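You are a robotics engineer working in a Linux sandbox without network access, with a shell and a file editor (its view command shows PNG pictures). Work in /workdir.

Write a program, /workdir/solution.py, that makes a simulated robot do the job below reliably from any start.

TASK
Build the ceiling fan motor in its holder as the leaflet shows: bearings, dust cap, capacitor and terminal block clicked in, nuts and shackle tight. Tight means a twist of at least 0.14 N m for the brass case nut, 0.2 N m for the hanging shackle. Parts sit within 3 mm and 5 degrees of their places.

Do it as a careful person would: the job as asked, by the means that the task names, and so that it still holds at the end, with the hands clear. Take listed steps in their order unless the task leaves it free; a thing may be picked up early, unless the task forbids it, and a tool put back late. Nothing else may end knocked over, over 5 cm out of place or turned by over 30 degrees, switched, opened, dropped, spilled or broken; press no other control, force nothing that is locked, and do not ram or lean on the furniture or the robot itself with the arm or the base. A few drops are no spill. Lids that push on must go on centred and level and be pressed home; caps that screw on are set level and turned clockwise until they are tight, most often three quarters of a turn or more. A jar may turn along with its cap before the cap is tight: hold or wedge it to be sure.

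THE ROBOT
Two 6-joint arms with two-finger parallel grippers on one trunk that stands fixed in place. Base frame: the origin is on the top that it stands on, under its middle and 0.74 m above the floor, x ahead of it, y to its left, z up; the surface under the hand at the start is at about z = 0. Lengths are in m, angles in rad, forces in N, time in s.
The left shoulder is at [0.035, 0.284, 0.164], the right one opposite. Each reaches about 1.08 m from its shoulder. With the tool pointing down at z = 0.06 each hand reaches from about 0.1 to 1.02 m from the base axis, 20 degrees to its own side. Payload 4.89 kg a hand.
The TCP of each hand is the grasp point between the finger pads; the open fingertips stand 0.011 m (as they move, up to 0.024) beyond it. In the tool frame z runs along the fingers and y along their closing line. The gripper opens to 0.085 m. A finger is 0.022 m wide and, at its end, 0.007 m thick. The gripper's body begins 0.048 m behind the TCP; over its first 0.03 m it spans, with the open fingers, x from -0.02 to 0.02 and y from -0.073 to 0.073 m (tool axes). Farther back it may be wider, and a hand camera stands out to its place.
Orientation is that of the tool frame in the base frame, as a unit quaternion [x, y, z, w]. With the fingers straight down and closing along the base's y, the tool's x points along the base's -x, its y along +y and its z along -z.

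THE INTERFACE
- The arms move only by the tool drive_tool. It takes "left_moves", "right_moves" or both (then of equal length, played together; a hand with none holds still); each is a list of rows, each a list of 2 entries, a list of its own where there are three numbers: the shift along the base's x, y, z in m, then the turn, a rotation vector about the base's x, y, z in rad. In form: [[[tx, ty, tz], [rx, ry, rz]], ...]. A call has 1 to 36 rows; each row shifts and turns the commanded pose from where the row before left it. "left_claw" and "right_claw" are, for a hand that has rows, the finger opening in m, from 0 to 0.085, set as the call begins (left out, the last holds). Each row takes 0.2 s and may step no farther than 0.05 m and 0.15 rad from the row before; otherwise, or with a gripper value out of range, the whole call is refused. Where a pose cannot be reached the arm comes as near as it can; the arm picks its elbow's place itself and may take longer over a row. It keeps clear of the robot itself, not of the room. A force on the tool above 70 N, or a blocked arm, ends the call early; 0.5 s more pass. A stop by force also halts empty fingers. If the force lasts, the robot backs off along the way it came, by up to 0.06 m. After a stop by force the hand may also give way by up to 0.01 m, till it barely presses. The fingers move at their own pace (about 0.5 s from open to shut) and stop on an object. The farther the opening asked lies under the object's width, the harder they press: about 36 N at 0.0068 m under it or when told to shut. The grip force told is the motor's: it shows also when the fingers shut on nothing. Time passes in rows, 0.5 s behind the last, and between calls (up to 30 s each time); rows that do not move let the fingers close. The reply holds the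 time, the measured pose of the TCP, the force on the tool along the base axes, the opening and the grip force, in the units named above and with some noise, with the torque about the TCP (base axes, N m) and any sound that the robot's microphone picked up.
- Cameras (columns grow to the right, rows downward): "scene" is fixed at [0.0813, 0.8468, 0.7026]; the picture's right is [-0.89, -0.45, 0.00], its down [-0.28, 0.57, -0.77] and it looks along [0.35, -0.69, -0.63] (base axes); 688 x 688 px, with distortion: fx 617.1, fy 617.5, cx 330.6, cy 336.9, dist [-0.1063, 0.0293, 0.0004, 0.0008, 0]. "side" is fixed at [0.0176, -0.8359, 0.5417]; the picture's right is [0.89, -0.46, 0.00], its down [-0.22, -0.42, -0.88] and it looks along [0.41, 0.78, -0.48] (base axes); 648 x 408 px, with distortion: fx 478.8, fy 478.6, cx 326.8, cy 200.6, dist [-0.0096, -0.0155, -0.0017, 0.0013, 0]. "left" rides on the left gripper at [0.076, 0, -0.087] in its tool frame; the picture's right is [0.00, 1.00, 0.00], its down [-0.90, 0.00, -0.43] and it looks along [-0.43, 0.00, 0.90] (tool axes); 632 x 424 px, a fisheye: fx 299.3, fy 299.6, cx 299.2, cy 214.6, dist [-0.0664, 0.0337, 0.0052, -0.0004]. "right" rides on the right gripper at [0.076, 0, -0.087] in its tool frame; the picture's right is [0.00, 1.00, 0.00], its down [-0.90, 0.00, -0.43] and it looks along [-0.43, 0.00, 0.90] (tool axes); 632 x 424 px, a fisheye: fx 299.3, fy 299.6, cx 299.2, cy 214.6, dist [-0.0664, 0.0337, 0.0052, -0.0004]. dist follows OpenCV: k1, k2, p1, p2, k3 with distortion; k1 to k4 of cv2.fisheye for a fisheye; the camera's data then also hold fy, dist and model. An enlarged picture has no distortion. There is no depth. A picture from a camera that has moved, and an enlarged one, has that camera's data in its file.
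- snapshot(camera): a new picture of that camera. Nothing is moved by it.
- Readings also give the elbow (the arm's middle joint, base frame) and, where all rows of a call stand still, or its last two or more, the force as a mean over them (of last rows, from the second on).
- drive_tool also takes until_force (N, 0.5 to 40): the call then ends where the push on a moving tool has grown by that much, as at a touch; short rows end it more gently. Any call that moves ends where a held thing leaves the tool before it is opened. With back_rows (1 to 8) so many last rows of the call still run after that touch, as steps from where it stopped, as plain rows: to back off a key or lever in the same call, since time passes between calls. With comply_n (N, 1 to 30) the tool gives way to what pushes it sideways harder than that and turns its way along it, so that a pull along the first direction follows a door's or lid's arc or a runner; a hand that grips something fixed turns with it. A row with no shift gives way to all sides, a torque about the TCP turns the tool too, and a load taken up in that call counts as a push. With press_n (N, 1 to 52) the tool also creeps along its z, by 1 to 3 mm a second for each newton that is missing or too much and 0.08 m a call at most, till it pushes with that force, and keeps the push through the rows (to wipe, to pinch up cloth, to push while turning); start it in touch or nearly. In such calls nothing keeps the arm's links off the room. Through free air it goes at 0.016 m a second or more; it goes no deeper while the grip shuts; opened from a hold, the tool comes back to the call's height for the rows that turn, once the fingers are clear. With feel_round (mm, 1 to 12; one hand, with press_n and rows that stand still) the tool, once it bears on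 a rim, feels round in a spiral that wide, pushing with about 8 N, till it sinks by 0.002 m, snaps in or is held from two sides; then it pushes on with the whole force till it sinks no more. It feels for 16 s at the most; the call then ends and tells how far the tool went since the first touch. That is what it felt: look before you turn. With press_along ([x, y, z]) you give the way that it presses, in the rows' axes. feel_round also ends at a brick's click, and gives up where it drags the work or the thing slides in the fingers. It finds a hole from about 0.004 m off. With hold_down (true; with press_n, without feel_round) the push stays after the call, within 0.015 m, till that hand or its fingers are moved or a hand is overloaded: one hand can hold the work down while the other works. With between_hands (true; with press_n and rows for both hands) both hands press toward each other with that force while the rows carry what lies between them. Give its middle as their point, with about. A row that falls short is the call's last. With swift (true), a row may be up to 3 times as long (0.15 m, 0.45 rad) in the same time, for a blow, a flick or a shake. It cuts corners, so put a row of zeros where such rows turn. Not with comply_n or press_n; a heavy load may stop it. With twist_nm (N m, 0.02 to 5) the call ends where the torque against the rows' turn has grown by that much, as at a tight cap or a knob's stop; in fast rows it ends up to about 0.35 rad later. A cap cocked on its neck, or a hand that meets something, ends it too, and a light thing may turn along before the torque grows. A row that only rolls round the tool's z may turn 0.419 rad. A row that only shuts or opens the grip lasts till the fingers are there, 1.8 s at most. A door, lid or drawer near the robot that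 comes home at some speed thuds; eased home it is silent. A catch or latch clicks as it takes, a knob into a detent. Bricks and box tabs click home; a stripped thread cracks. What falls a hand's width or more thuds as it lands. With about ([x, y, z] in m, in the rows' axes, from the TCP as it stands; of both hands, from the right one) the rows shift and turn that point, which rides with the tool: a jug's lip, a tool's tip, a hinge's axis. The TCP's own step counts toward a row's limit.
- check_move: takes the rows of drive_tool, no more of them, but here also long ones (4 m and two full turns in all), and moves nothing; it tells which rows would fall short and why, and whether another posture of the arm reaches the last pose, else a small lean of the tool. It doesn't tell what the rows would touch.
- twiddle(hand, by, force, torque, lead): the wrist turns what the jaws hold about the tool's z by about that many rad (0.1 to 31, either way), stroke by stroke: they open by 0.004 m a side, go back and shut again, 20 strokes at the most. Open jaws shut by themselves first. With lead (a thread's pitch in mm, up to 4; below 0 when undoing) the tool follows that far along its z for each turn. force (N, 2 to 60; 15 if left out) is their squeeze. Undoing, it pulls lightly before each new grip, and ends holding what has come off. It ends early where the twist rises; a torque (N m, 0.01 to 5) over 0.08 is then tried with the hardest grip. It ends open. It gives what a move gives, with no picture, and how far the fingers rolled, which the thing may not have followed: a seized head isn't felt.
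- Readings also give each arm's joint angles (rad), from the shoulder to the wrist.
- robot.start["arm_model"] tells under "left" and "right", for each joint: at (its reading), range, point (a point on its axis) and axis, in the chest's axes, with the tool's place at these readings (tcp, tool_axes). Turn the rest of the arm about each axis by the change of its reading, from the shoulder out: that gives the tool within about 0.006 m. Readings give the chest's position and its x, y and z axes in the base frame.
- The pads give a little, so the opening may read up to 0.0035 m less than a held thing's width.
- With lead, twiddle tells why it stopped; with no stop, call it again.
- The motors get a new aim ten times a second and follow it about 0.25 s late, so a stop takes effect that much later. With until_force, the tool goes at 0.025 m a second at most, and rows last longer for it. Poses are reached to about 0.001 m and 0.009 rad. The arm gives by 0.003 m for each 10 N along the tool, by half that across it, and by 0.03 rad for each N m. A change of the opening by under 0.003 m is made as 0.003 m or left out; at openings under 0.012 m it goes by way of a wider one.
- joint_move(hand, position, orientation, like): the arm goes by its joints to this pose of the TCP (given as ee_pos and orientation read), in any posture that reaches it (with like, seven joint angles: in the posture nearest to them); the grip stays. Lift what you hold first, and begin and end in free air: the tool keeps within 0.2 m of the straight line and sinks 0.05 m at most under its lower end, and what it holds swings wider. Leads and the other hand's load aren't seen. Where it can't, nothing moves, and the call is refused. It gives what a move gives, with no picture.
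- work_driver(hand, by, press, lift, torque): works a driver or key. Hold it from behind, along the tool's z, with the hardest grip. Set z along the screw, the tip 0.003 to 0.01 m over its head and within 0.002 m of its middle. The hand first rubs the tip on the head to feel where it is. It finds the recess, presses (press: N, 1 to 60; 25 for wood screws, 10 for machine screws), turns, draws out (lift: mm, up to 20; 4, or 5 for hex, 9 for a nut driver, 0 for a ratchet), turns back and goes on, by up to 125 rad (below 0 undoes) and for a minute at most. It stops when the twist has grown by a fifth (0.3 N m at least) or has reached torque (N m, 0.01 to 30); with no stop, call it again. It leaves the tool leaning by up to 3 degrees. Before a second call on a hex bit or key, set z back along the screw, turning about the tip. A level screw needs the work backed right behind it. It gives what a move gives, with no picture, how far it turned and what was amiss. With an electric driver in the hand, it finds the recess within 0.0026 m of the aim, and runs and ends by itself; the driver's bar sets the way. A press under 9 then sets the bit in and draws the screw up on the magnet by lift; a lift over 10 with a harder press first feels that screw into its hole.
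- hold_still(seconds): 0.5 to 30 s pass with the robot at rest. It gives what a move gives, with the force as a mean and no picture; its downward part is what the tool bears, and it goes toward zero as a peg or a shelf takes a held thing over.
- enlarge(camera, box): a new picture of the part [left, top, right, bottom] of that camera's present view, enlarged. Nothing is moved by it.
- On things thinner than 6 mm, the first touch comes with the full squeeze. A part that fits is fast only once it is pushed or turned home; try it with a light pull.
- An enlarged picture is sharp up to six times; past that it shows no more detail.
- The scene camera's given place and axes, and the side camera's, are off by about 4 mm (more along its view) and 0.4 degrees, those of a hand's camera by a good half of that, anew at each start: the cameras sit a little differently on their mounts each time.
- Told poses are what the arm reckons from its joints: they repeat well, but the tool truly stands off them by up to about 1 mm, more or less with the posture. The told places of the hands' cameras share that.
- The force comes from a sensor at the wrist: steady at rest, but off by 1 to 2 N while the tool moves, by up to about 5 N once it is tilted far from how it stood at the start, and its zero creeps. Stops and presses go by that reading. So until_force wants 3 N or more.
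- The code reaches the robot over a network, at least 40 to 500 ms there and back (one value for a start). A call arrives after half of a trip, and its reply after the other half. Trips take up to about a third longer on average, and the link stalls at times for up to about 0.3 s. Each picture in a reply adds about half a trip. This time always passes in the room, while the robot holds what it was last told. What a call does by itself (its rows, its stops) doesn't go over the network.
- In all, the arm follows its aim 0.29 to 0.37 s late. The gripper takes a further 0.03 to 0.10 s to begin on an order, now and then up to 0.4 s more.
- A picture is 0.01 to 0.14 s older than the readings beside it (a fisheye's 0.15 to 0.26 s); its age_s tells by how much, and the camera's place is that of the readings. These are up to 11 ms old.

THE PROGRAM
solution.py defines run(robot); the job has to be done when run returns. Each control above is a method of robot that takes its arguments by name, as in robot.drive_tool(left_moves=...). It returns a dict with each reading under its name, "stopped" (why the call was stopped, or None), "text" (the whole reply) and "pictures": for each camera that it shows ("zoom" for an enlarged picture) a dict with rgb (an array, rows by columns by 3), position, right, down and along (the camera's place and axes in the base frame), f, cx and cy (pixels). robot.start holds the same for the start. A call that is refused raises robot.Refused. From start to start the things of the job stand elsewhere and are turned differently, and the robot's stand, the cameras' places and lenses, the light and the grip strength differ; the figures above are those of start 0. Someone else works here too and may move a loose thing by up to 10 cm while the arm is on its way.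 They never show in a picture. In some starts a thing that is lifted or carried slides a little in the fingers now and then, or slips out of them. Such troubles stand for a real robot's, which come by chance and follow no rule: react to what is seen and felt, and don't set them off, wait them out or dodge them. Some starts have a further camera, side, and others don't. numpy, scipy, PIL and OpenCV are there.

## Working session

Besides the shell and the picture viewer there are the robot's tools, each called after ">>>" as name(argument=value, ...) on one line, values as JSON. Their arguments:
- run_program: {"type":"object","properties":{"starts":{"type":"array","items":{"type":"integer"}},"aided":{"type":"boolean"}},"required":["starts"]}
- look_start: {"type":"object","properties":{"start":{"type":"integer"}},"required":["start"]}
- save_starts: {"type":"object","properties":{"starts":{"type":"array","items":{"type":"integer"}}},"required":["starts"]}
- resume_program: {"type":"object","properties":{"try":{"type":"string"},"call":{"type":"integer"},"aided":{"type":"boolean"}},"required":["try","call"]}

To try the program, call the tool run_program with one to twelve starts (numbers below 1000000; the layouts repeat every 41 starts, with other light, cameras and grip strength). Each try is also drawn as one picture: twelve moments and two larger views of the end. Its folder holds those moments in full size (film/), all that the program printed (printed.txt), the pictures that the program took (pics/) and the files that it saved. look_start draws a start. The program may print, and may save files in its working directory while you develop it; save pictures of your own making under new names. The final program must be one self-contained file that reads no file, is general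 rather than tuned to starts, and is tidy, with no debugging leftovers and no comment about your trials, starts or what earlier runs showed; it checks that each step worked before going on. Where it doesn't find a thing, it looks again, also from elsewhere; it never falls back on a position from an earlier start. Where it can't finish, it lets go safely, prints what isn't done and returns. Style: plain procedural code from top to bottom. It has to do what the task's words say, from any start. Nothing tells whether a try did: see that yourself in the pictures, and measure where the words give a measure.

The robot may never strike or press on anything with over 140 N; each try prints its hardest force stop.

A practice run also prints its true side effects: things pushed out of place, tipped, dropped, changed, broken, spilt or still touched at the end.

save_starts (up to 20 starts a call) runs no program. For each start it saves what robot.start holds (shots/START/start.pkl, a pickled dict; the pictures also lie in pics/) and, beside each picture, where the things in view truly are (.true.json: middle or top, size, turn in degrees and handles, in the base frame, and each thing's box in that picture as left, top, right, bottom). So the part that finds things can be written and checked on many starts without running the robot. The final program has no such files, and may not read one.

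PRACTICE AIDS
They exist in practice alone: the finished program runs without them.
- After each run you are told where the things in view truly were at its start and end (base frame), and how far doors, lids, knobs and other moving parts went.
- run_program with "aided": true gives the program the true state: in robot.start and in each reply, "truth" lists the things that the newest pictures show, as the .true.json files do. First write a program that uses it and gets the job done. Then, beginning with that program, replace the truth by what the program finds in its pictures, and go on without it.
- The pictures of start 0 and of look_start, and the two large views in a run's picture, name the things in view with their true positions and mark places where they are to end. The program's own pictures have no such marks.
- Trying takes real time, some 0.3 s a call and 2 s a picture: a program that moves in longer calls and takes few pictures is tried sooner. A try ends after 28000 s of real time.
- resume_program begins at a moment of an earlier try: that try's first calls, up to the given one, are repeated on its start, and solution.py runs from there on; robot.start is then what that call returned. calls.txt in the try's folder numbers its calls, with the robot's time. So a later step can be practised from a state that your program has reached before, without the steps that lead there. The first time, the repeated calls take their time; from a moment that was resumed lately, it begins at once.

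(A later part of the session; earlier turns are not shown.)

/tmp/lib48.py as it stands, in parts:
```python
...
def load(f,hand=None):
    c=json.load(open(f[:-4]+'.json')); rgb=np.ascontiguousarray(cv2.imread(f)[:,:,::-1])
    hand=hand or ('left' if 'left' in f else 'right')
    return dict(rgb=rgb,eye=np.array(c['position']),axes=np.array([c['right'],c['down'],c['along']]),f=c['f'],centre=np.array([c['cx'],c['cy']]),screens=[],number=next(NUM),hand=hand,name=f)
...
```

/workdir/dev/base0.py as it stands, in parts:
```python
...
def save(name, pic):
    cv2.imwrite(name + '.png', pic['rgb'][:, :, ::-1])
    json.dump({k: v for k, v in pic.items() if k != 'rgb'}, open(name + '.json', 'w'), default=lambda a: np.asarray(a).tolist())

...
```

```bash
cd /workdir && sed -n 150,357p src/50_look.py
```

```text
    options = []
    for side, park, yaw in product(HANDS, range(len(PARKS)), np.arange(12) * np.pi / 6):
        away = abs(rotvec(downward(yaw) @ tool(side)[:3, :3].T)[2])
        away += 8 * abs(thing['T'][:3, 2] @ level(yaw + np.pi / 2)) ** 2 * (thing['kind'] == 'capacitor')
        cost = costs[side] + 0.3 * (W['parked'][OTHER[side]] != park) + 0.1 * away
        for lean, far in product((0, 0.3, 0.55, 0.8), (0, 0.07, 0.14)):
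            slants = (lean * 0.6 - 0.08, lean * 0.3 + 0.5)
            options += [(cost + lean + 12 * far + extra, side, park, yaw, lean, far, np.add(slants, shift))
                        for extra, shift in ((0, (0, 0)), (0.7, (0.3, 0.2)), (0.7, (0, -0.2)))]
    arounds = {(side, park): scene(side, park=park) for side in HANDS for park in range(len(PARKS))}
    best = (np.inf,)
    for cost, side, park, yaw, lean, far, slants in sorted(options, key=lambda option: option[0]):
        if cost > best[0]:
            break
        poses = [view_pose(downward(yaw, lean), point, 0.185 + 0.8 * size + far, slant) for slant in slants]
        around = arounds[side, park]
        if all(arm_room(side, T, boxes, around) is not None and room_at(T, boxes, around) > 0.02 for T in poses):
            cost += 2 * sum(1 - unobstructed(moved(T, CAMERA_AT), thing) for T in poses)
            best = min(best, (cost, side, park, poses), key=lambda item: item[0])
    if best[0] == np.inf:
        raise Trouble(f"no view of the {thing['kind']}")
    _, side, park, poses = best
    make_way(side, park)
    pics = []
    for T in poses:
        travel(side, T, claw=0.085)
        pics.append(photo(side, point, size))
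    return pics


def leaning_axes(kind):
    """All ways a part may lie or lean, some 15 degrees apart."""
    tips = [np.zeros(3)] + [level(a * 2 * np.pi / n) * angle for angle, n in ((0.27, 6), (0.55, 12), (0.8, 12)) for a in range(n)]
    kept, round_part = [], kind not in ('shackle', 'terminal block', 'carrier plate')
    ways = KINDS[kind][3] + [(ON_SIDE, 360, 0)] * (kind == 'canopy')
    for i, tip in enumerate(tips if round_part else tips[:7]):
        for way, period, _ in ways if round_part or i == 0 else ways[:1]:
            for R in rest_axes(way, period):
                R = rot(tip) @ R
                nearest = max((abs(R[:, 2] @ K[:, 2]) if kind in REVERSIBLE else R[:, 2] @ K[:, 2] for K in kept), default=0)
                if not round_part or nearest < 0.975:
                    kept.append(R)
    return kept


def best_pose(kind, axes, middle, pics, reach, tries):
    """The best match in the pictures of a part with one of these axes, round the middle: (score, pose)."""
    form = W['shapes']['mirroring washer' if kind == 'washer' else kind]
    poses = [frame(middle - R @ form['middle'], R) for R in axes]
    best, coarse = (-1, None), 2.5 if form['size'] > 0.04 and len(axes) > 3 else 1
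    for _, T in search(form, poses, pics, reach, 0.8 * coarse * MM, np.arange(-14, 15, 2) * MM)[:tries]:
        for scale in sorted({coarse, 1}, reverse=True):
            T = search(form, [T], pics, 2 * scale * MM, 0.5 * scale * MM, np.arange(-3, 4) * scale * MM)[0][1]
            T = fit(form, T, pics, (2, 2, 2, 6, 6, 6), reaches=scale * np.array([1.5, 1, 0.7, 0.5, 0.35, 0.25]))
        best = max(best, (match(form, T, pics), T), key=lambda item: item[0])
    return best


def strays(kind, pics):
    """Matches for a part that leans or lies on top of things, at places where the pictures agree that its paint gathers."""
    spread, (x, y, _) = KINDS[kind][1] * MM, on_level(pics[0], np.array(pics[0]['rgb'].shape[:2]) / 2, 0)
    grid = np.moveaxis(np.mgrid[x - 0.24:x + 0.24:0.003, y - 0.26:y + 0.26:0.003, 0.008:0.14:0.018], 0, -1)
    cue = np.sort([map_coordinates(paint_cue(kind, pic, open_view(pic, [], False))[0], (project(pic, grid).T[::-1] - 1.5) / 4,
                                   order=1).T for pic in pics], 0)[:2].mean(0)
    small, span = W['shapes'][kind]['size'] < 0.04, int(spread / 0.002) + 3
    peaks = (cue == maximum_filter(cue, (span, span, 5 if small else 1))) & (cue > 0.02)
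    spots, axes, found = grid[peaks][np.argsort(-cue[peaks])], leaning_axes(kind), []
    for spot in [spot for spot in spots if within_reach(kind, spot, 0.15)][:24 if small else 8]:
        views = [pic for pic in pics if in_view(pic, spot, 20)]
        if len(views) > 1:
            score, T = best_pose(kind, axes, spot, views, 0.004 + spread, 3)
            found.append(dict(kind=kind, T=T, score=score))
    return found


def lay_flat(thing, pics):
    """Puts a part that was measured as lying nearly flat on something exactly so."""
    form, T = form_of(thing), thing['T']
    ups = [rot(way)[2] * sign for way, _, _ in KINDS[thing['kind']][3] for sign in (1, -1)]
    if thing['kind'] not in KEYED and len(ups) > 2:
        ups.append(unit(T[2, :3] * (1, 1, 0)))
    up = max(ups, key=lambda up: up @ T[2, :3])
    if up @ T[2, :3] > np.cos(0.07):
        T = turned(T, swing(T[:3, :3] @ up, UP), middle_of(thing))
        low = (form['cloud'] @ up).min() + T[2, 3]
        others = [other for other in W['things'] if other is not thing]
        drop = min((z - low for z in supports(middle_of(thing), others)), key=abs)
        T = shifted(T, drop * UP * (abs(drop) < 0.0025))
        thing['T'] = fit(form, T, pics, (1, 1, 0.02, 0.02, 0.02, 2), reaches=(0.7, 0.5, 0.35, 0.25))


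def turned_to_marks(marks, T, pics, span):
    """The pose turned about its own axis, by up to span degrees, to where the pictures show its holes or studs."""
    form = W['shapes'][marks]
    poses = [T @ frame(R=rot(angle * UP)) for angle in np.radians(np.arange(-span, span + 0.1, 0.5))]
    T = max(poses, key=lambda T: sum(match_map(form, T, pic, shrink_for(pic, T, 0.7 * MM), 0)[0, 0] for pic in pics))
    return fit(form, T, pics, (0.01, 0.01, 0.01, 0.01, 0.01, 1), T[:3, :3], reaches=(0.7, 0.5, 0.35))


def red_end_first(T, pics):
    """The capacitor's pose, or that pose end for end, whichever has its red end where the pictures show it."""
    form = W['shapes']['capacitor']

    def merit(T):
        redness = 0
        for pic in pics:
            uv, paint, area = painted(form, T, pic, 2000)
            red = paint == list(PAINTS).index('copper')
            if red.any():
                redness += slide_sum(layer(pic, 1, 'copper'), uv[red], area[red, None], 1, 0)[0, 0] - 0.5 * area[red].sum()
        return match(form, T, pics) + redness / (20 * MM) ** 2

    return max((T, fit(form, T @ frame(38 * MM * UP, rot(ON_HEAD)), pics, (1, 1, 1, 2, 2, 2))), key=merit)


def sort_brass(thing, found):
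    """Nuts and the spacer look alike from afar. Puts right what is noted of the others, now that this one is found."""
    others = [other for other in W['things'] if other.get('loose') and other['kind'] in BRASS and other is not thing]
    twins = [other for other in others if norm(middle_of(other) - middle_of(found)) < 0.008]
    doubles = [other for other in others if other['kind'] == found['kind'] != thing['kind'] and not other.get('sure')]
    for twin in twins:
        forget(twin)
    if doubles and not twins:
        min(doubles, key=lambda other: other['score'])['kind'] = thing['kind']


def inspect(thing):
    """Measures a loose part's pose, and its kind, from near by. Tells whether it was there."""
    kind, middle, small = thing['kind'], middle_of(thing), form_of(thing)['size'] < 0.04
    pics = close_ups(thing, form_of(thing)['size'] + 0.016)
    pics = [screened(pic, thing) if small else pic for pic in pics]
    axes = [rot([0, 0, yaw]) @ thing['T'][:3, :3] for yaw in (0, -0.15, 0.15)]
    score, T = best_pose(kind, axes, middle, pics, 0.01, 2)
    if score < (0.72 if small else 0.6):
        for other in BRASS if kind in BRASS and not fitted('spacer') else (kind,):
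            rival = best_pose(other, leaning_axes(other), middle, pics, 0.012, 6)
            if rival[0] > score + 0.02:
                (score, T), kind = rival, other
    if kind == 'dust cap':
        turned_over = best_pose(kind, [T[:3, :3] @ rot(ON_HEAD)], middle, pics, 0.01, 2)
        score, T = max((score, T), turned_over, key=lambda item: item[0] - 0.12 * item[1][2, 2])
    found = dict(kind=kind, T=red_end_first(T, pics) if kind == 'capacitor' else T, score=score, sure=True)
    foreign = past_tape(middle_of(found)) > 0.015
    if score < (0.65 if foreign else 0.55 if kind == 'washer' else 0.42) or cloud_of(found)[:, 2].min() < -0.005:
        return False
    if kind in BRASS:
        sort_brass(thing, found)
    if foreign:
        W['surroundings'] = W['surroundings'][norm((W['surroundings'] - middle_of(found))[:, :2]) > 0.09]
    thing.update(found)
    lay_flat(thing, pics)
    if kind == 'cover':
        thing['T'] = turned_to_marks('holes', thing['T'], pics, 60)
    if kind == 'stator' and ON_STAND / 2 < thing['T'][2, 3] < 2 * ON_STAND and tilt_of(thing['T']) < 0.1:
        note_stand(thing)
    for tray in known('tray') if kind == 'washer' else ():
        across, _, height = moved(inverse(tray['T']), middle_of(thing)) / MM - (RAIL, 0, 0)
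        if abs(across) < 8 and 18 < height < 24:
            tray['T'] = tray['T'] @ frame((across * MM, 0, 0))
            W['perches'].append(middle_of(thing) - 0.001 * UP)
    return True


def place_over(spot):
    """The hand and the place for a picture from above that shows the spot."""
    return min(HANDS, key=hand_costs(spot).get), max(spot[0], 0.22), spot[1]


def look_near(thing, spot):
    """Forgets where a part was that has dropped or been moved, and looks for it round the spot."""
    forget(thing)
    W['last_seen'], (hand, x, y) = spot, place_over(spot)
    make_way(hand, 1)
    pics = from_above(hand, x, y)
    for found in find([thing['kind']], pics, W['things']) if pics else ():
        log('found near', found['kind'], round(found['score'], 2), mm(middle_of(found)))
        W['things'] += [dict(found, loose=True, chosen=1)] * (found['score'] > 0.5)


def confirmed(thing, kind):
    """Inspects a part, and looks for it if it is not there. Tells whether it is there and of this kind."""
    if not inspect(thing):
        look_near(thing, middle_of(thing))
        return False
    return thing['kind'] == kind


def accounted_for(thing):
    """Tells whether another small part is known to be where this one seems to be."""
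    return any(other is not thing and norm(middle_of(other) - middle_of(thing)) < 0.35 * form_of(other)['size'] < 0.014
               for other in W['things'])


def sightings(kind):
    """Matches for a part from all over the bench, from where it was last seen outwards. The doubtful ones come last."""
    near, doubtful = W['last_seen'], []
    places = sorted(survey_places(), key=lambda place: norm(near[:2] - place[1:]))
    for hand, x, y in [place_over(near)] + places:
        make_way(hand, 1)
        pics = [pic for ahead, aside in ((0, 0), (0.07, 0.06), (0.07, -0.06)) for pic in from_above(hand, x + ahead, y + aside)]
        for thing in sorted(find([kind], pics, W['things']) + strays(kind, pics) if pics else [], key=lambda thing: -thing['score']):
            if thing['score'] > 0.5 and not accounted_for(thing):
                yield thing
            elif thing['score'] > 0.3 and not accounted_for(thing):
                doubtful.append(thing)
    yield from sorted(doubtful, key=lambda thing: -thing['score'])[:12]
```

```bash
cd /workdir && cat src/35_find.py; cat dev/hooks.py dev/go2.py; sed -n 150,197p src/90_job.py
```

```text
# ---------------------------------------------------------------- finding the things on the bench

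UPRIGHT, ON_SIDE, ON_FLANK, ON_HEAD = (0, 0, 0), (0, np.pi / 2, 0), (np.pi / 2, 0, 0), (np.pi, 0, 0)

# Of each kind: the paint that gives it away, that paint's spread and height in mm, and the ways it can lie.
# A way comes with the turn in degrees after which it looks the same, and a handicap if it shows little detail.
KINDS = {'case': ('iron', 45, 35, [(UPRIGHT, 0, 0)]),
         'cover': ('copper', 45, 15, [(UPRIGHT, 0, 0)]),
         'canopy': ('copper', 20, 45, [(UPRIGHT, 0, 0)]),
         'stator': ('coil', 25, 33, [(UPRIGHT, 0, 0)]),
         'rotor ring': ('yellow', 50, 20, [(UPRIGHT, 0, 0)]),
         'carrier plate': ('navy', 20, 5, [(UPRIGHT, 360, 0)]),
         'tray': (None, 40, 20, [(UPRIGHT, 360, 0)]),
         'stand': (None, 45, 16, [(UPRIGHT, 0, 0.4)]),
         'blue bearing': ('blue', 12, 11, [(UPRIGHT, 0, 0)]),
         'red bearing': ('red', 11, 10, [(UPRIGHT, 0, 0)]),
         'dust cap': ('steel', 15, 12, [(UPRIGHT, 0, 0), (ON_HEAD, 0, 0.1)]),
         'washer': ('steel', 5, 12, [(UPRIGHT, 0, 0)]),
         'capacitor': ('white', 10, 18, [(ON_SIDE, 360, 0), (UPRIGHT, 0, 0), (ON_HEAD, 0, 0.15)]),
         'shackle': ('grey', 12, 18, [(ON_SIDE, 360, 0), (UPRIGHT, 180, 0), (ON_FLANK, 360, 0.05)]),
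         'terminal block': ('white', 8, 14, [(UPRIGHT, 180, 0), (ON_SIDE, 360, 0.2), (ON_FLANK, 360, 0.25),
                                             (ON_HEAD, 180, 0.25)]),
         'sleeve': ('black', 7, 15, [(UPRIGHT, 0, 0), (ON_SIDE, 180, 0)]),
         'nut': ('brass', 7, 14, [(ON_SIDE, 360, 0), (UPRIGHT, 0, 0.08), (ON_HEAD, 0, 0.05)]),
         'spacer': ('brass', 7, 12, [(UPRIGHT, 0, 0), (ON_SIDE, 180, 0)])}

ON_STAND = 0.0043
FLAT_TOPPED = ('tray', 'holder', 'stand', 'dust cap', 'red bearing', 'blue bearing')

# The work place as it stands round the holder: the bench from its edge to the tape, the leaflet and the wall.
BENCH_SIDES = (-0.53, 0.44)
LEAFLET_FOOT, LEAFLET_TOP, LEAFLET_HALF = 0.165, (0.329, 0.265), 0.215
WALL = 0.36


def form_of(thing):
    return W['shapes'][thing['kind']]


def middle_of(thing):
    return moved(thing['T'], form_of(thing)['middle'])


def cloud_of(thing):
    return moved(thing['T'], form_of(thing)['cloud'])


def resting(kind, R, spot):
    """The pose in which a part with these axes has its middle over the spot and its lowest point at its height."""
    form = W['shapes'][kind]
    middle = R @ form['middle']
    return frame(np.asarray(spot) - [middle[0], middle[1], (form['cloud'] @ R[2]).min() * (R[2, 2] < 0.99)], R)


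def rest_axes(way, period, step=15):
    return [rot([0, 0, np.radians(yaw)]) @ rot(way) for yaw in range(0, period or 1, step)]


def supports(spot, things):
    """The heights at which something at about this spot could rest: on the bench or on one of the things."""
    tops = np.vstack([cloud_of(thing) for thing in things if thing['kind'] in FLAT_TOPPED] + [np.ones((1, 3))])
    tops = tops[norm(tops[:, :2] - spot[:2]) < 0.02]
    heights = set()
    for offset in ((0, 0), (0.009, 0), (-0.009, 0), (0, 0.009), (0, -0.009)):
        heights.add(round(tops[norm(tops[:, :2] - spot[:2] - offset) < 0.004, 2].max(initial=0.), 3))
    return sorted(heights)


def furniture():
    """Corner points of the robot's feet and trunk and, once the holder is known, of the leaflet."""
    ring = np.array([level(a) for a in np.arange(12) * np.pi / 6])
    solids = [np.vstack([ring * r + (x, y, 0), ring * r + (x, y, 0.2)])
              for x, y, r in ((0.06, -0.42, 0.078), (0.06, 0.42, 0.078), (0.01, 0, 0.06))]
    if 'case' in W:
        solids.append(W['case']['T'][:3, 3] + [(x, y, z) for x, z in ((LEAFLET_FOOT, 0), LEAFLET_TOP, (WALL, 0))
                                               for y in (-LEAFLET_HALF, LEAFLET_HALF)])
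    return solids


def cover_up(mask, pic, points, shrink):
    """Clears from the mask what the points' hull hides."""
    ahead = (points - pic['eye']) @ pic['axes'][2] > 0.02
    if ahead.sum() > 2:
        cv2.fillConvexPoly(mask, cv2.convexHull((project(pic, points[ahead]) / shrink).astype(np.int32)), 0)


def open_view(pic, things, small):
    """At a quarter of the picture's size: where it shows something other than furniture, the hand or a large thing."""
    mask = np.ones((len(pic['rgb']) // 4,) * 2, np.uint8)
    if small:
        wide = int(0.035 * pic['f'] / pic['eye'][2] / 4) * 2 + 1
        foreign = (layer(pic, 4, 'wood')[64:-64, 64:-64, 0] < 0.5).astype(np.uint8)
        mask -= cv2.morphologyEx(foreign, cv2.MORPH_OPEN, cv2.getStructuringElement(cv2.MORPH_ELLIPSE, (wide, wide)))
    for solid in furniture() + [faces.reshape(-1, 3) for faces in pic['screens']]:
        cover_up(mask, pic, solid, 4)
    for thing in things:
        if form_of(thing)['size'] > 0.04 and thing['kind'] not in ('tray', 'holder'):
            solid = np.ones_like(mask)
            for face in (project(pic, moved(thing['T'], form_of(thing)['faces'])) / 4).astype(np.int32):
                cv2.fillConvexPoly(solid, face, 0)
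            mask *= cv2.erode(solid, np.ones((3, 3)))
    return mask


def past_tape(spot):
    """How far the spot lies on the neighbour's side of the tape."""
    return spot[1] - W['case']['T'][1, 3] - BENCH_SIDES[1]


def within_reach(kind, spot, past=0.015):
    if kind == 'case':
        return 0.2 < spot[0] < 0.55 and abs(spot[1]) < 0.33
    x, y, _ = spot - W['case']['T'][:3, 3]
    ahead = LEAFLET_FOOT if abs(y) < LEAFLET_HALF - 0.01 else WALL
    return spot[0] > 0.03 and x < ahead and y > BENCH_SIDES[0] + 0.015 - past and past_tape(spot) < past


def paint_cue(kind, pic, mask):
    """How thickly the kind's paint gathers round each pixel of the mask, and over how many pixels that is taken."""
    paint, spread, _, _ = KINDS[kind]
    sigma = spread * MM * pic['f'] / pic['eye'][2] / 4
    share = cv2.resize(layer(pic, 2, paint)[64:-64, 64:-64, 0], mask.shape, interpolation=cv2.INTER_AREA) * mask
    cue = cv2.GaussianBlur(share, (0, 0), sigma, borderType=cv2.BORDER_CONSTANT)
    if spread < 10:
        cue -= 1.5 * cv2.GaussianBlur(share, (0, 0), 3 * sigma)
    return cue, sigma


def likely_spots(kind, pics, masks):
    """Places where the kind's paint gathers, the most likely first."""
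    _, spread, height, _ = KINDS[kind]
    peaks = []
    for pic, mask in zip(pics, masks):
        cue, sigma = paint_cue(kind, pic, mask)
        for v, u in np.argwhere((cue == maximum_filter(cue, int(2 * sigma) + 3)) & (cue > 0.03)):
            peaks.append((cue[v, u], on_level(pic, np.array([u, v]) * 4 + 1.5, height * MM)))
    spots = []
    for _, spot in sorted(peaks, key=lambda peak: -peak[0]):
        if within_reach(kind, spot) and all(norm(spot - other) > max(0.012, spread * MM) for other in spots):
            spots.append(spot)
    return spots


def best_view(pics, masks, spot, radius):
    """The picture that shows the spot and its surroundings most fully and directly."""
    points = spot + radius * np.array([(0, 0, 0), (1, 0, 0), (-1, 0, 0), (0, 1, 0), (0, -1, 0)])
    costs = []
    for pic, mask in zip(pics, masks):
        u, v = (project(pic, points[in_view(pic, points)]) / 4).astype(int).T
        costs.append(norm((pic['eye'] - spot)[:2]) - 0.03 * mask[v, u].sum() - 0.2 * len(u))
    return pics[int(np.argmin(costs))]


def overlap(a, b):
    """The share of the smaller thing's outline, seen from above, that it shares with the other at the same height."""
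    small, large = sorted((a, b), key=lambda thing: form_of(thing)['size'])
    points, cloud = cloud_of(small), cloud_of(large)
    if norm(middle_of(a) - middle_of(b)) > form_of(a)['size'] + form_of(b)['size'] + 0.01:
        return 0.
    if a['kind'] == b['kind'] and norm((middle_of(a) - middle_of(b))[:2]) < 0.015:
        return 1.
    hull = cv2.convexHull((cloud[:, :2] / MM).astype(np.float32))
    inside = np.array([cv2.pointPolygonTest(hull, tuple(p / MM), True) > -2 for p in thinned(points[:, :2], 60)])
    return inside.mean() * (points[:, 2].min() < min(cloud[:, 2].max(), form_of(large)['height']) - 0.004)


def spots_to_try(kind, pics, masks, things):
    if kind == 'stand':
        return [spot for x in np.arange(0.15, 0.7, 0.13) for y in np.arange(-0.55, 0.5, 0.13)
                for spot in [np.array([x, y, 0.016])] if within_reach(kind, spot)]
    if kind == 'tray':
        return [middle_of(thing) for thing in things if thing['kind'] == 'washer'][:2]
    spots = likely_spots(kind, pics, masks)
    if kind == 'washer':
        spots[:0] = [moved(thing['T'], np.array([RAIL, y, 22]) * MM) for thing in things if thing['kind'] == 'tray'
                     for y in (-WASHER_PITCH, 0, WASHER_PITCH)]
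    spots.sort(key=lambda spot: kind != 'case' and past_tape(spot) > -0.012 or any(
        norm((spot - middle_of(thing))[:2]) < 0.6 * form_of(thing)['size'] < 0.02 for thing in things))
    return spots[:14 if W['shapes'][kind]['size'] < 0.04 else 4]


def guesses(kind, pics, things):
    """Poses that things of this kind may have in pictures taken from above, each with its score."""
    form, (_, spread, height, ways) = W['shapes'][kind], KINDS[kind]
    small = form['size'] < 0.04
    masks = [open_view(pic, things, small) for pic in pics]
    found = []
    for spot in spots_to_try(kind, pics, masks, things):
        pic = best_view(pics, masks, spot, 0.8 * form['size'])
        if not in_view(pic, spot):
            continue
        tries = []
        for z in supports(spot, things)[-(kind == 'washer'):] if small else [0.] + [ON_STAND] * (kind == 'stator'):
            under = on_level(pic, project(pic, spot), z + height * MM) * [1, 1, 0] + z * UP
            for way, period, handicap in ways:
                poses = [resting(kind, R, under) for R in rest_axes(way, period, 15 if small else 6)]
                best = search(form, poses, [pic], (3 + 1.5 * spread) * MM, max(0.9, spread / 25) * MM)
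                tries += [(score - handicap, T, handicap) for score, T in best[:2 if small else 4]]
        for _, T, handicap in sorted(tries, key=lambda item: -item[0])[:5]:
            T = fit(form, T, [pic], (2, 2, 0.3, 0.5, 0.5, 6), reaches=(1.2, 0.8, 0.6) if small else (4, 3, 2, 1.2, 0.8))
            found.append(dict(kind=kind, T=T, score=match(form, T, [pic], 0.6 * MM) - handicap))
    return found


def find(wanted, pics, things):
    """The matches for the wanted kinds that are best in sum and have room beside each other and the given things."""
    found = [guess for kind in set(wanted) for guess in guesses(kind, pics, things) if guess['score'] > 0.25]
    choices = []
    for size_bonus in (0, 20, 50) if len(set(wanted)) > 1 else (0,):
        left, chosen = list(wanted), []
        for thing in sorted(found, key=lambda thing: -thing['score'] - size_bonus * form_of(thing)['size']):
            others = [other for other in chosen + things if 'tray' not in (thing['kind'], other['kind']) and other['kind'] != 'holder']
            if thing['kind'] in left and all(overlap(thing, other) < 0.5 for other in others):
                left.remove(thing['kind'])
                chosen.append(thing)
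        choices.append(chosen)
    return max(choices, key=lambda chosen: sum(thing['score'] - 0.2 for thing in chosen))


# ======== dev hooks
import glob, pickle, time, os, sys, traceback, json
DEV = dict(n=0, calls=0, t0=time.time(), pics=[])
def log(*a):
    with open('log.txt', 'a') as f: print(f"[{DEV['calls']} {W['reading'].get('clock',0):.0f}s]", *a, file=f)
def mm(v): return (np.asarray(v) * 1000).round(1).tolist()
def deg(v): return np.degrees(v).round(1).tolist()
_call, _photo = call, photo
def call(name, **a):
    DEV['calls'] += 1
    r = _call(name, **a)
    if name == 'check_move':
        if 'fall short' in r['text']: log('CHECK', r['text'])
        return r
    DEV['last'] = r
    if r.get('stopped') and 'as much as was asked' not in r['stopped'] or name in ('twiddle',) or any(k in a for k in ('press_n',)) or 'thud' in r['text'] or 'sound' in r['text'] or 'heard' in r['text']:
        h = 'left' if 'left_moves' in a or a.get('hand') == 'left' else 'right'
        log('  ', name, {k: v for k, v in a.items() if 'moves' not in k}, '->', [l[:170] for l in r['text'].split('\n') if not l.startswith(('left_', 'right_', 'chest', 'clock', 'left joints', 'right joints'))],
            mm(r[h + '_ee_pos']), 'F', r[h + '_ft_force'], 'M', r[h + '_torque'], 'w', r[h + '_width'])
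    if 'truth' in r:
        for t in r['truth']: DEV.setdefault('truth', {})[t['name']] = t
    return r
def photo(hand, point, size):
    aim = W['aim'][hand]; pic = _photo(hand, point, size); open('track.txt', 'a').write(f"{DEV['n'] + 1} {hand} {mm(tool(hand)[:3, 3] - aim[:3, 3])} {mm(rotvec(tool(hand)[:3, :3] @ aim[:3, :3].T))}\n"); DEV['n'] += 1; pic['name'] = n = f"p{DEV['n']:03d}"
    cv2.imwrite(n + '.jpg', pic['rgb'][:, :, ::-1], [cv2.IMWRITE_JPEG_QUALITY, 97])
    pickle.dump(dict({k: v for k, v in pic.items() if k not in ('rgb', 'layers')}, tool=tool(hand), width=opening(hand), bench=dict(W['bench']), call=DEV['calls']), open(n + '.pkl', 'wb'))
    return pic
def checkpoint(name):
    if DEV.get('nocheck'): return
    pickle.dump(dict(W={k: v for k, v in W.items() if k not in ('robot', 'shapes', 'reading', 'layers')}, calls=DEV['calls'], n=DEV['n'], clock=W['reading']['clock'], ee=W['reading']['right_ee_pos']), open(f"state_{DEV['calls']:04d}_{name}.pkl", 'wb'))
    log('== checkpoint', name, f"real {time.time()-DEV['t0']:.0f}s cpu {time.process_time():.0f}s")
def restore(robot, f=None):
    if f is None:
        for f in sorted(glob.glob('/workdir/runs/*_start' + os.getcwd().split('_start')[-1] + '/state_*.pkl'))[::-1]:
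            s = pickle.load(open(f, 'rb'))
            if abs(s.get('clock', -9) - robot.start['clock']) < 2.5 and norm(np.array(s['ee']) - robot.start['right_ee_pos']) < 0.002: break
        else: raise SystemExit('no checkpoint at clock %s' % robot.start['clock'])
    s = pickle.load(open(f, 'rb')); W.clear(); W.update(s['W'], robot=robot, reading=robot.start, shapes=build_shapes()); DEV.update(calls=s['calls'], n=s['n'])
    W['layers'] = {}; W.setdefault('awkward', []); W.setdefault('perches', []); W.setdefault('taken', 0); W['pictured'] = {}; W.setdefault('heard', False); W.setdefault('misread', {'right': [np.array([-.0008, .0006, -.0002])], 'left': [np.array([.0007, .0001, .0002])]})
_roll = roll
def roll(hand, T, start, end, step, claw, **options):
    stopped = _roll(hand, T, start, end, step, claw, **options)
    if 'twist_nm' in options and DEV.get('truths') and DEV.get('nutlog'):
        DEV['rolled'] = DEV.get('rolled', 0) + (end - start)
        if options['twist_nm'] > 0.2 or stopped or twist_on(hand) > 0.05:
            DEV['calls'] += 1
            r = W['robot'].snapshot(camera=hand)
            nuts = [t for t in r.get('truth', []) if 'nut' in t['name'] and norm(np.array(t['centre'][:2]) - T[:2, 3]) < 0.01]
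            if nuts: log('nutyaw', nuts[0]['yaw'], nuts[0]['centre'][2], round(twist_on(hand), 2), round(np.degrees(heading(tool(hand)[:3, 0])), 1), bool(stopped))
    return stopped
DEV['nutlog'] = False
KINDNAME = {'bright rotor ring': 'rotor ring', 'rewound stator': 'stator', 'brass spacer': 'spacer', 'small copper-brown cover': 'cover', 'case washer': 'washer', 'blue carrier plate': 'carrier plate', 'black rubber sleeve': 'sleeve', 'copper-brown canopy': 'canopy', 'red-sealed bearing': 'red bearing', 'brass case nut': 'nut', 'blue-sealed bearing': 'blue bearing', 'steel dust cap': 'dust cap', 'white can capacitor': 'capacitor', 'terminal block': 'terminal block', 'hanging shackle': 'shackle'}
def true_off(thing):
    c = [np.array(t.get('middle', t.get('centre'))) - middle_of(thing) for t in DEV['last'].get('truth', DEV.get('truths', [])) if KINDNAME.get(t['name']) == thing['kind']]
    return 'true-est ' + str(mm(min(c, key=norm))) if c else ''
_call2 = call
def call(name, **a):
    r = _call2(name, **a)
    if r.get('truth'): DEV['truths'] = r['truth']
    return r
_inspect, _measure = inspect, measure
def inspect(thing):
    k, m = thing['kind'], middle_of(thing); ok = _inspect(thing)
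    log('inspect', k, '->', thing['kind'] if ok else 'NOT THERE', f"p{DEV['n'] - 1:03d}", round(thing['score'], 2), mm(middle_of(thing)), 'moved', round(1000 * norm(middle_of(thing) - m), 1), 'tilt', deg(tilt_of(thing['T'])), true_off(thing))
    return ok
def measure(thing, pics, rises=(0,)):
    s = _measure(thing, pics, rises)
    if true_off(thing): log('   ', true_off(thing))
    return s
_survey, _fit_part, _run, _again = survey, fit_part, run, survey_again
def survey():
    _survey()
    log('things', [(t['kind'], round(t.get('score', 0), 2), mm(middle_of(t))) for t in W['things']])
    log('survey lacks', [k for i, k in enumerate(PARTS) if sum(t['kind'] == k for t in W['things']) <= PARTS[:i].count(k)])
    checkpoint('survey')
def survey_again():
    _again(); log('things', [(t['kind'], round(t.get('score', 0), 2), mm(middle_of(t))) for t in W['things'] if t.get('loose')])
def fit_part(kind):
    _fit_part(kind); checkpoint(kind.split()[0])
def run(robot):
    try: _run(robot); log('unfitted', unfitted())
    except Exception: log('FATAL', traceback.format_exc())
        lower(hand, shifted(tool(hand), -0.25 * UP), 5, 0.004)
        let_go(hand)
        back_off(hand)


def recover():
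    """After a step that went wrong: frees the hands, puts back what they still hold and looks for what they dropped."""
    for hand in HANDS:
        thing = W['held'].get(hand)
        try:
            if thing:
                holding(hand)
            if back_off(hand) and thing:
                holding(hand)
                let_go(hand)
                back_off(hand)
            elif thing:
                thing.pop('home', None)
                put_back(hand)
        except Missing:
            spot = (tool(hand) @ W['held'].pop(hand)['grip'])[:3, 3]
            set_fingers(hand, thing['wide'])
            back_off(hand)
            if 'home' not in thing or norm((spot - thing['home'][:3, 3])[:2]) > 0.02:
                look_near(thing, spot)


def persist(tries, step, *arguments):
    """Does a step, and does it anew if it goes wrong, or if its pictures give nothing to reckon with."""
    for _ in range(tries):
        try:
            if W['upset']:
                recover()
                checkpoint('recovered')
            W['upset'] = False
            return step(*arguments)
        except (Trouble, ValueError, IndexError) as trouble:
            reason, W['upset'] = str(trouble), True
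            print(f'A step went wrong: {reason}.')
            log('TROUBLE', trouble, '' if isinstance(trouble, Trouble) else 'BUG ' + traceback.format_exc())
    raise Lost(reason)


def survey():
    find_holder()
    add_found(PARTS, survey_pictures())
```

```bash
cd /workdir; for d in runs/063_start1*; do echo $d $(stat -c %y $d/pics/000_scene.png | cut -c12-19) $(stat -c %y $d/printed.txt | cut -c12-19) $(ls -t $d/pics | tail -1) $(stat -c %y $d/pics/$(ls -t $d/pics | tail -1) | cut -c12-19) $(wc -l < $d/calls.txt); done; nproc; grep -n "def photo" -A32 src/*.py | cut -d- -f3-; cat runs/063_start105/pics/1054_zoom.json; python - <<'E'
from PIL import Image, ImageDraw
import glob,os,re
fs=sorted(glob.glob('runs/063_start105/pics/*.png'),key=lambda f:int(os.path.basename(f).split('_')[0]))
sel=[f for f in fs if 480<int(os.path.basename(f).split('_')[0])<975]
print(len(sel))
sel=sel[-88:]
W=Image.new('RGB',(11*170,8*170))
for i,f in enumerate(sel):
    im=Image.open(f).convert('RGB'); im.thumbnail((170,170))
    ImageDraw.Draw(im).text((4,4),os.path.basename(f)[:-9],fill=(255,255,0))
    W.paste(im,((i%11)*170,(i//11)*170))
W.save('/tmp/last105c.png')
E
```

```text
runs/063_start102 00:00:00 04:26:46 998_zoom.png 00:00:00 1302
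runs/063_start103 00:00:00 04:24:03 996_zoom.png 00:00:00 1298
runs/063_start104 00:00:00 04:18:05 996_zoom.png 00:00:00 1161
runs/063_start105 00:00:00 04:10:09 998_zoom.png 00:00:00 1088
runs/063_start106 00:00:00 04:27:12 999_zoom.png 00:00:00 1317
runs/063_start107 00:00:00 04:22:00 998_zoom.png 00:00:00 1378
runs/063_start108 00:00:00 04:26:38 998_zoom.png 00:00:00 1186
runs/063_start109 00:00:00 04:42:04 946_zoom.png 00:00:00 1664
runs/063_start110 00:00:00 04:29:58 995_zoom.png 00:00:00 1321
runs/063_start111 00:00:00 04:39:54 922_zoom.png 00:00:00 1556
runs/063_start112 00:00:00 04:30:06 996_zoom.png 00:00:00 1331
runs/063_start113 00:00:00 04:24:46 994_zoom.png 00:00:00 1308
2
src/40_move.py:349:def photo(hand, point, size):
    """An enlarged picture of what lies within size of the point."""
    lens = W['lens'][hand]
    v = moved(inverse(tool(hand) @ frame(CAMERA_AT, CAMERA_AXES) @ W['mount'][hand]), np.asarray(point))
    angle = np.arctan2(norm(v[:2]), v[2])
    uv = unit(v[:2]) * lens['f'] * angle * np.polyval([*lens['dist'][::-1], 1], angle ** 2) + (lens['cx'], lens['cy'])
    half = int(np.clip(lens['f'] * np.arctan2(size, norm(v)), 50, 170))
    u, v = np.clip(uv.round(), half, np.array(lens['rgb'].shape[1::-1]) - half).astype(int).tolist()
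    picture = call('enlarge', camera=hand, box=[u - half, v - half, u + half, v + half])['pictures']['zoom']
    note_camera(hand, picture)
    W['taken'] += 1
    pic = dict(rgb=np.ascontiguousarray(picture['rgb']), told=camera_frame(picture), f=float(picture['f']), hand=hand,
               centre=np.array([picture['cx'], picture['cy']], float), screens=[hand_faces(hand)], number=W['taken'])
    place_camera(pic)
    return pic


def view_pose(R, point, distance, slant):
    """The pose with axes R from which the camera sees the point at that angle from the fingers' direction."""
    return frame(point - R @ (CAMERA_AT + distance * np.array([-np.sin(slant), 0, np.cos(slant)])), R)


def set_mount(hand, mount, pics):
    W['mount'][hand] = mount
    for pic in pics:
        place_camera(pic)


def fit_mount(hand, mount, pics):
    """Fits how the camera sits on its mount, from a first guess on, to pictures of the case: (match, mount, case)."""
    form, case = W['shapes']['case'], W['case']['T']
    prior = np.diag(np.array([8 * MM, 8 * MM, 0.2 * MM, 0.001, 0.001, 0.02] + [3 * MM] * 3 + [0.006] * 3) ** -2.)
    drift = np.r_[np.zeros(6), mount[:3, 3], np.zeros(3)]
{"position": [0.221, -0.1395, 0.4095], "right": [-0.0035, 1.0, 0.001], "down": [0.9955, 0.0033, 0.0952], "along": [0.0952, 0.0014, -0.9955], "f": 558.7, "cx": 313.6, "cy": 392.9, "age_s": 0.161}78
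```

View /tmp/last105c.png

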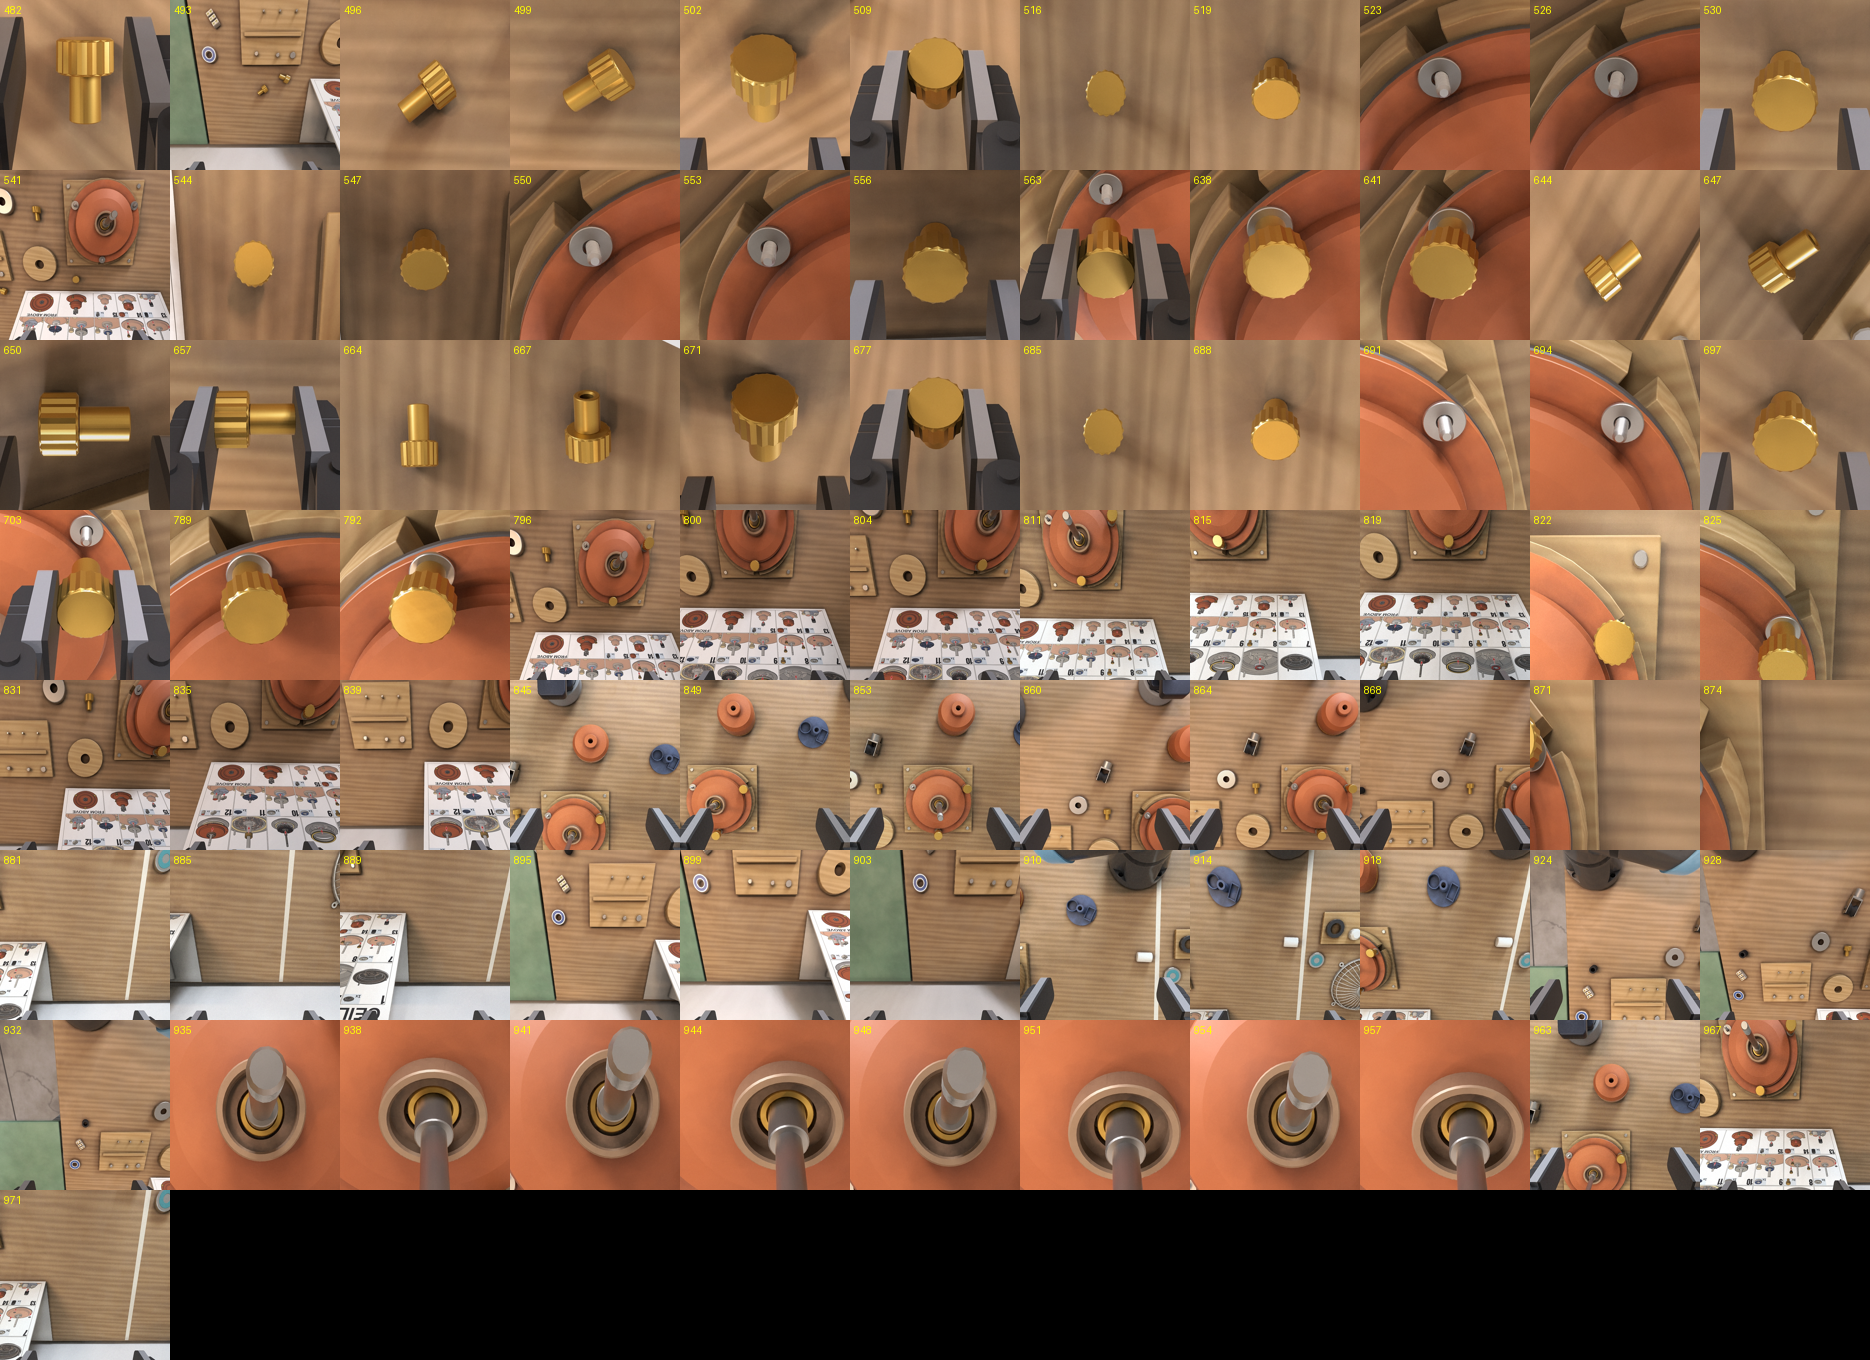

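```bash
cd /workdir && python - <<'E'
from PIL import Image, ImageDraw
import glob,os,re,json,numpy as np
fs=sorted(glob.glob('runs/063_start105/pics/*.png'),key=lambda f:int(os.path.basename(f).split('_')[0]))
sel=[f for f in fs if 400<int(os.path.basename(f).split('_')[0])<500]
W=Image.new('RGB',(6*280,4*280))
for i,f in enumerate(sel[-24:]):
    j=json.load(open(f[:-3]+'json'))
    im=Image.open(f).convert('RGB'); w,h=im.size
    d=np.array(j['along'])+np.array(j['right'])*(w/2-j['cx'])/j['f']+np.array(j['down'])*(h/2-j['cy'])/j['f']
    p=np.array(j['position']); q=p+d*(0.02-p[2])/d[2]
    print(os.path.basename(f),p.round(3),'->',q.round(3))
    im.thumbnail((280,280))
    ImageDraw.Draw(im).text((4,4),os.path.basename(f)[:-9]+' '+str(q[:2].round(3)),fill=(255,255,0))
    W.paste(im,((i%6)*280,(i//6)*280))
W.save('/tmp/last105d.png')
E
grep -n "" runs/063_start105/calls.txt | sed -n 410,470p | cut -d: -f2 | tr '\n' ';'; grep -n "def forget" -A6 src/*.py; grep -n "def add_found" -A30 src/*.py | cut -d- -f3-; grep -n "def scene" -A30 src/*.py | cut -d- -f3-; grep -l "lies in the way" runs/*/printed.txt
```

```text
408_zoom.png [0.276 0.154 0.19 ] -> [0.341 0.081 0.02 ]
411_zoom.png [0.303 0.169 0.191] -> [0.334 0.077 0.02 ]
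414_zoom.png [ 0.448 -0.274  0.223] -> [ 0.436 -0.256  0.02 ]
418_zoom.png [ 0.391 -0.176  0.199] -> [ 0.439 -0.26   0.02 ]
421_zoom.png [ 0.304 -0.11   0.194] -> [ 0.337 -0.012  0.02 ]
424_zoom.png [ 0.277 -0.095  0.194] -> [ 0.346 -0.017  0.02 ]
427_zoom.png [ 0.43  -0.34   0.156] -> [ 0.44  -0.259  0.02 ]
434_zoom.png [ 0.29  -0.104  0.195] -> [0.357 0.011 0.02 ]
442_zoom.png [ 0.303 -0.112  0.18 ] -> [ 0.335 -0.016  0.02 ]
445_zoom.png [ 0.276 -0.095  0.18 ] -> [ 0.343 -0.021  0.02 ]
448_zoom.png [ 0.317 -0.129  0.22 ] -> [ 0.307 -0.147  0.02 ]
451_zoom.png [ 0.26  -0.232  0.195] -> [ 0.307 -0.149  0.02 ]
454_zoom.png [ 0.33  -0.063  0.145] -> [ 0.31  -0.138  0.02 ]
461_zoom.png [ 0.252 -0.125  0.145] -> [ 0.355 -0.127  0.02 ]
473_zoom.png [ 0.281 -0.126  0.41 ] -> [ 0.304 -0.125  0.02 ]
476_zoom.png [ 0.244 -0.295  0.216] -> [ 0.222 -0.333  0.02 ]
479_zoom.png [ 0.192 -0.383  0.212] -> [ 0.222 -0.333  0.02 ]
482_zoom.png [ 0.193 -0.334  0.172] -> [ 0.222 -0.33   0.02 ]
493_zoom.png [ 0.528 -0.348  0.41 ] -> [ 0.548 -0.347  0.02 ]
496_zoom.png [ 0.58  -0.327  0.22 ] -> [ 0.56  -0.327  0.02 ]
499_zoom.png [ 0.462 -0.326  0.195] -> [ 0.558 -0.327  0.02 ]
410 754.2 s drive_tool;411 754.5 s check_move;412 759.4 s drive_tool;413 759.7 s enlarge;414 763.0 s drive_tool;415 765.4 s drive_tool;416 766.5 s drive_tool;417 769.3 s drive_tool;418 769.6 s check_move;419 774.0 s drive_tool;420 774.3 s check_move;421 778.0 s drive_tool;422 778.3 s check_move;423 778.6 s check_move;424 783.5 s drive_tool;425 783.8 s enlarge;426 784.7 s check_move;427 788.2 s drive_tool;428 788.5 s enlarge;429 788.9 s check_move;430 790.9 s drive_tool;431 791.1 s enlarge;432 794.1 s check_move;433 797.8 s drive_tool;434 798.1 s enlarge;435 801.4 s drive_tool;436 803.3 s drive_tool;437 805.2 s drive_tool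;438 805.6 s check_move;439 810.0 s drive_tool;440 812.0 s drive_tool;441 812.2 s check_move;442 812.6 s check_move;443 817.1 s drive_tool;444 817.4 s enlarge;445 818.0 s check_move;446 820.5 s drive_tool;447 820.8 s enlarge;448 821.2 s check_move;449 823.3 s drive_tool;450 823.6 s enlarge;451 825.2 s check_move;452 830.2 s drive_tool;453 830.4 s enlarge;454 833.8 s drive_tool;455 835.8 s drive_tool;456 837.7 s drive_tool;457 838.0 s check_move;458 844.0 s drive_tool;459 844.3 s enlarge;460 847.2 s drive_tool;461 850.0 s drive_tool;462 851.9 s drive_tool;463 853.4 s drive_tool;464 853.7 s check_move;465 858.1 s drive_tool;466 858.3 s enlarge;467 858.7 s check_move;468 860.9 s drive_tool;469 861.1 s enlarge;470 863.0 s check_move;src/50_look.py:116:def forget(thing):
src/50_look.py-117-    W['things'] = [other for other in W['things'] if other is not thing]
src/50_look.py-118-
src/50_look.py-119-
src/50_look.py-120-def screened(pic, thing):
src/50_look.py-121-    """The picture, with the other things that hide some of this one noted as its screens."""
src/50_look.py-122-    points, screens = thinned(cloud_of(thing), 60), pic['screens'][:1]
src/50_look.py:101:def add_found(wanted, pics):
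    """Looks for the wanted kinds in the pictures and notes them as loose parts."""
    for group in SEARCH_ORDER:
        if group == ['washer'] and not known('tray'):
            washers = find(['washer'] * 2, pics, W['things'])
            W['things'] += find(['tray'], pics, W['things'] + washers) + find(['stand'], pics, W['things'])
            if known('stator') and not known('stand'):
                note_stand(known('stator')[0])
        W['things'] += [dict(thing, loose=True) for thing in find([kind for kind in wanted if kind in group], pics, W['things'])]


def known(kind):
    return [thing for thing in W['things'] if thing['kind'] == kind]


def forget(thing):
    W['things'] = [other for other in W['things'] if other is not thing]


def screened(pic, thing):
    """The picture, with the other things that hide some of this one noted as its screens."""
    points, screens = thinned(cloud_of(thing), 60), pic['screens'][:1]
    for other in W['things']:
        near = norm(middle_of(other) - middle_of(thing)) < form_of(other)['size'] + form_of(thing)['size'] + 0.06
        if near and other is not thing and other['kind'] not in PIECE_OF.get(thing['kind'], ()):
            faces = moved(other['T'], form_of(other)['faces'])
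            if hidden(pic['eye'], points + 0.001 * UP, faces).mean() > 0.03:
                screens = screens + [faces]
    return dict(pic, screens=screens)


src/40_move.py:33:def scene(hand, without=(), park=None):
    """What the hand has to keep clear of, with the other arm where it is or at a parking place."""
    other = OTHER[hand]
    clouds = [cloud_of(thing) for thing in W['things'] if not any(thing is gone for gone in (*without, *W['held'].values()))]
    points = np.vstack(clouds + [W['surroundings']])
    return dict(points=np.ascontiguousarray(points.T, np.float32), tree=cKDTree(points, balanced_tree=False),
                balls=np.vstack([arm_balls(other, joints_of(other) if park is None else PARKS[park]), TRUNK]))


def hand_gap(T, boxes, points, most):
    """The room, up to most, between the hand and the points (3 rows). All but the pads need 2 mm more."""
    back = inverse(T).astype(np.float32)
    local = back[:3, :3] @ points + back[:3, 3:]
    x, y, z = local
    near = (abs(y) < boxes[:, 1, 1].max() + most) & (z < 0.025 + most) & (z > -0.16 - most)
    near &= (abs(x) < 0.021 + most) | ((z < most - 0.079) & (abs(x - 0.0215) < 0.08 + most))
    gaps = box_gaps(boxes, local[:, near].T).min(1, initial=most + 0.002)
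    return min(gaps[:2].min(), gaps[2:].min() - 0.002)


def arm_room(hand, T, boxes, around, q=None):
    """The room that the arm has to spare at this pose against itself, the other arm and the wall; None if it has none."""
    q = joints_for(hand, T) if q is None else q
    if q is None:
        return None
    balls = arm_at(hand, q)[1]
    others = around['balls']
    fist = (box_gaps(boxes, moved(inverse(T), others[:, :3])) - others[:, 3]).min()
    ahead = moved(T, box_corners(boxes))[..., 0]
    reach = max((balls[:, 0] + balls[:, 3]).max() + 0.01, ahead[4:].max() + 0.006, ahead[:4].max())
    room = min(own_gap(T, balls, boxes) - 0.022, min(fist, ball_gap(balls[4:], others)) - 0.025, W['wall'] - reach,
runs/063_start105/printed.txt
```

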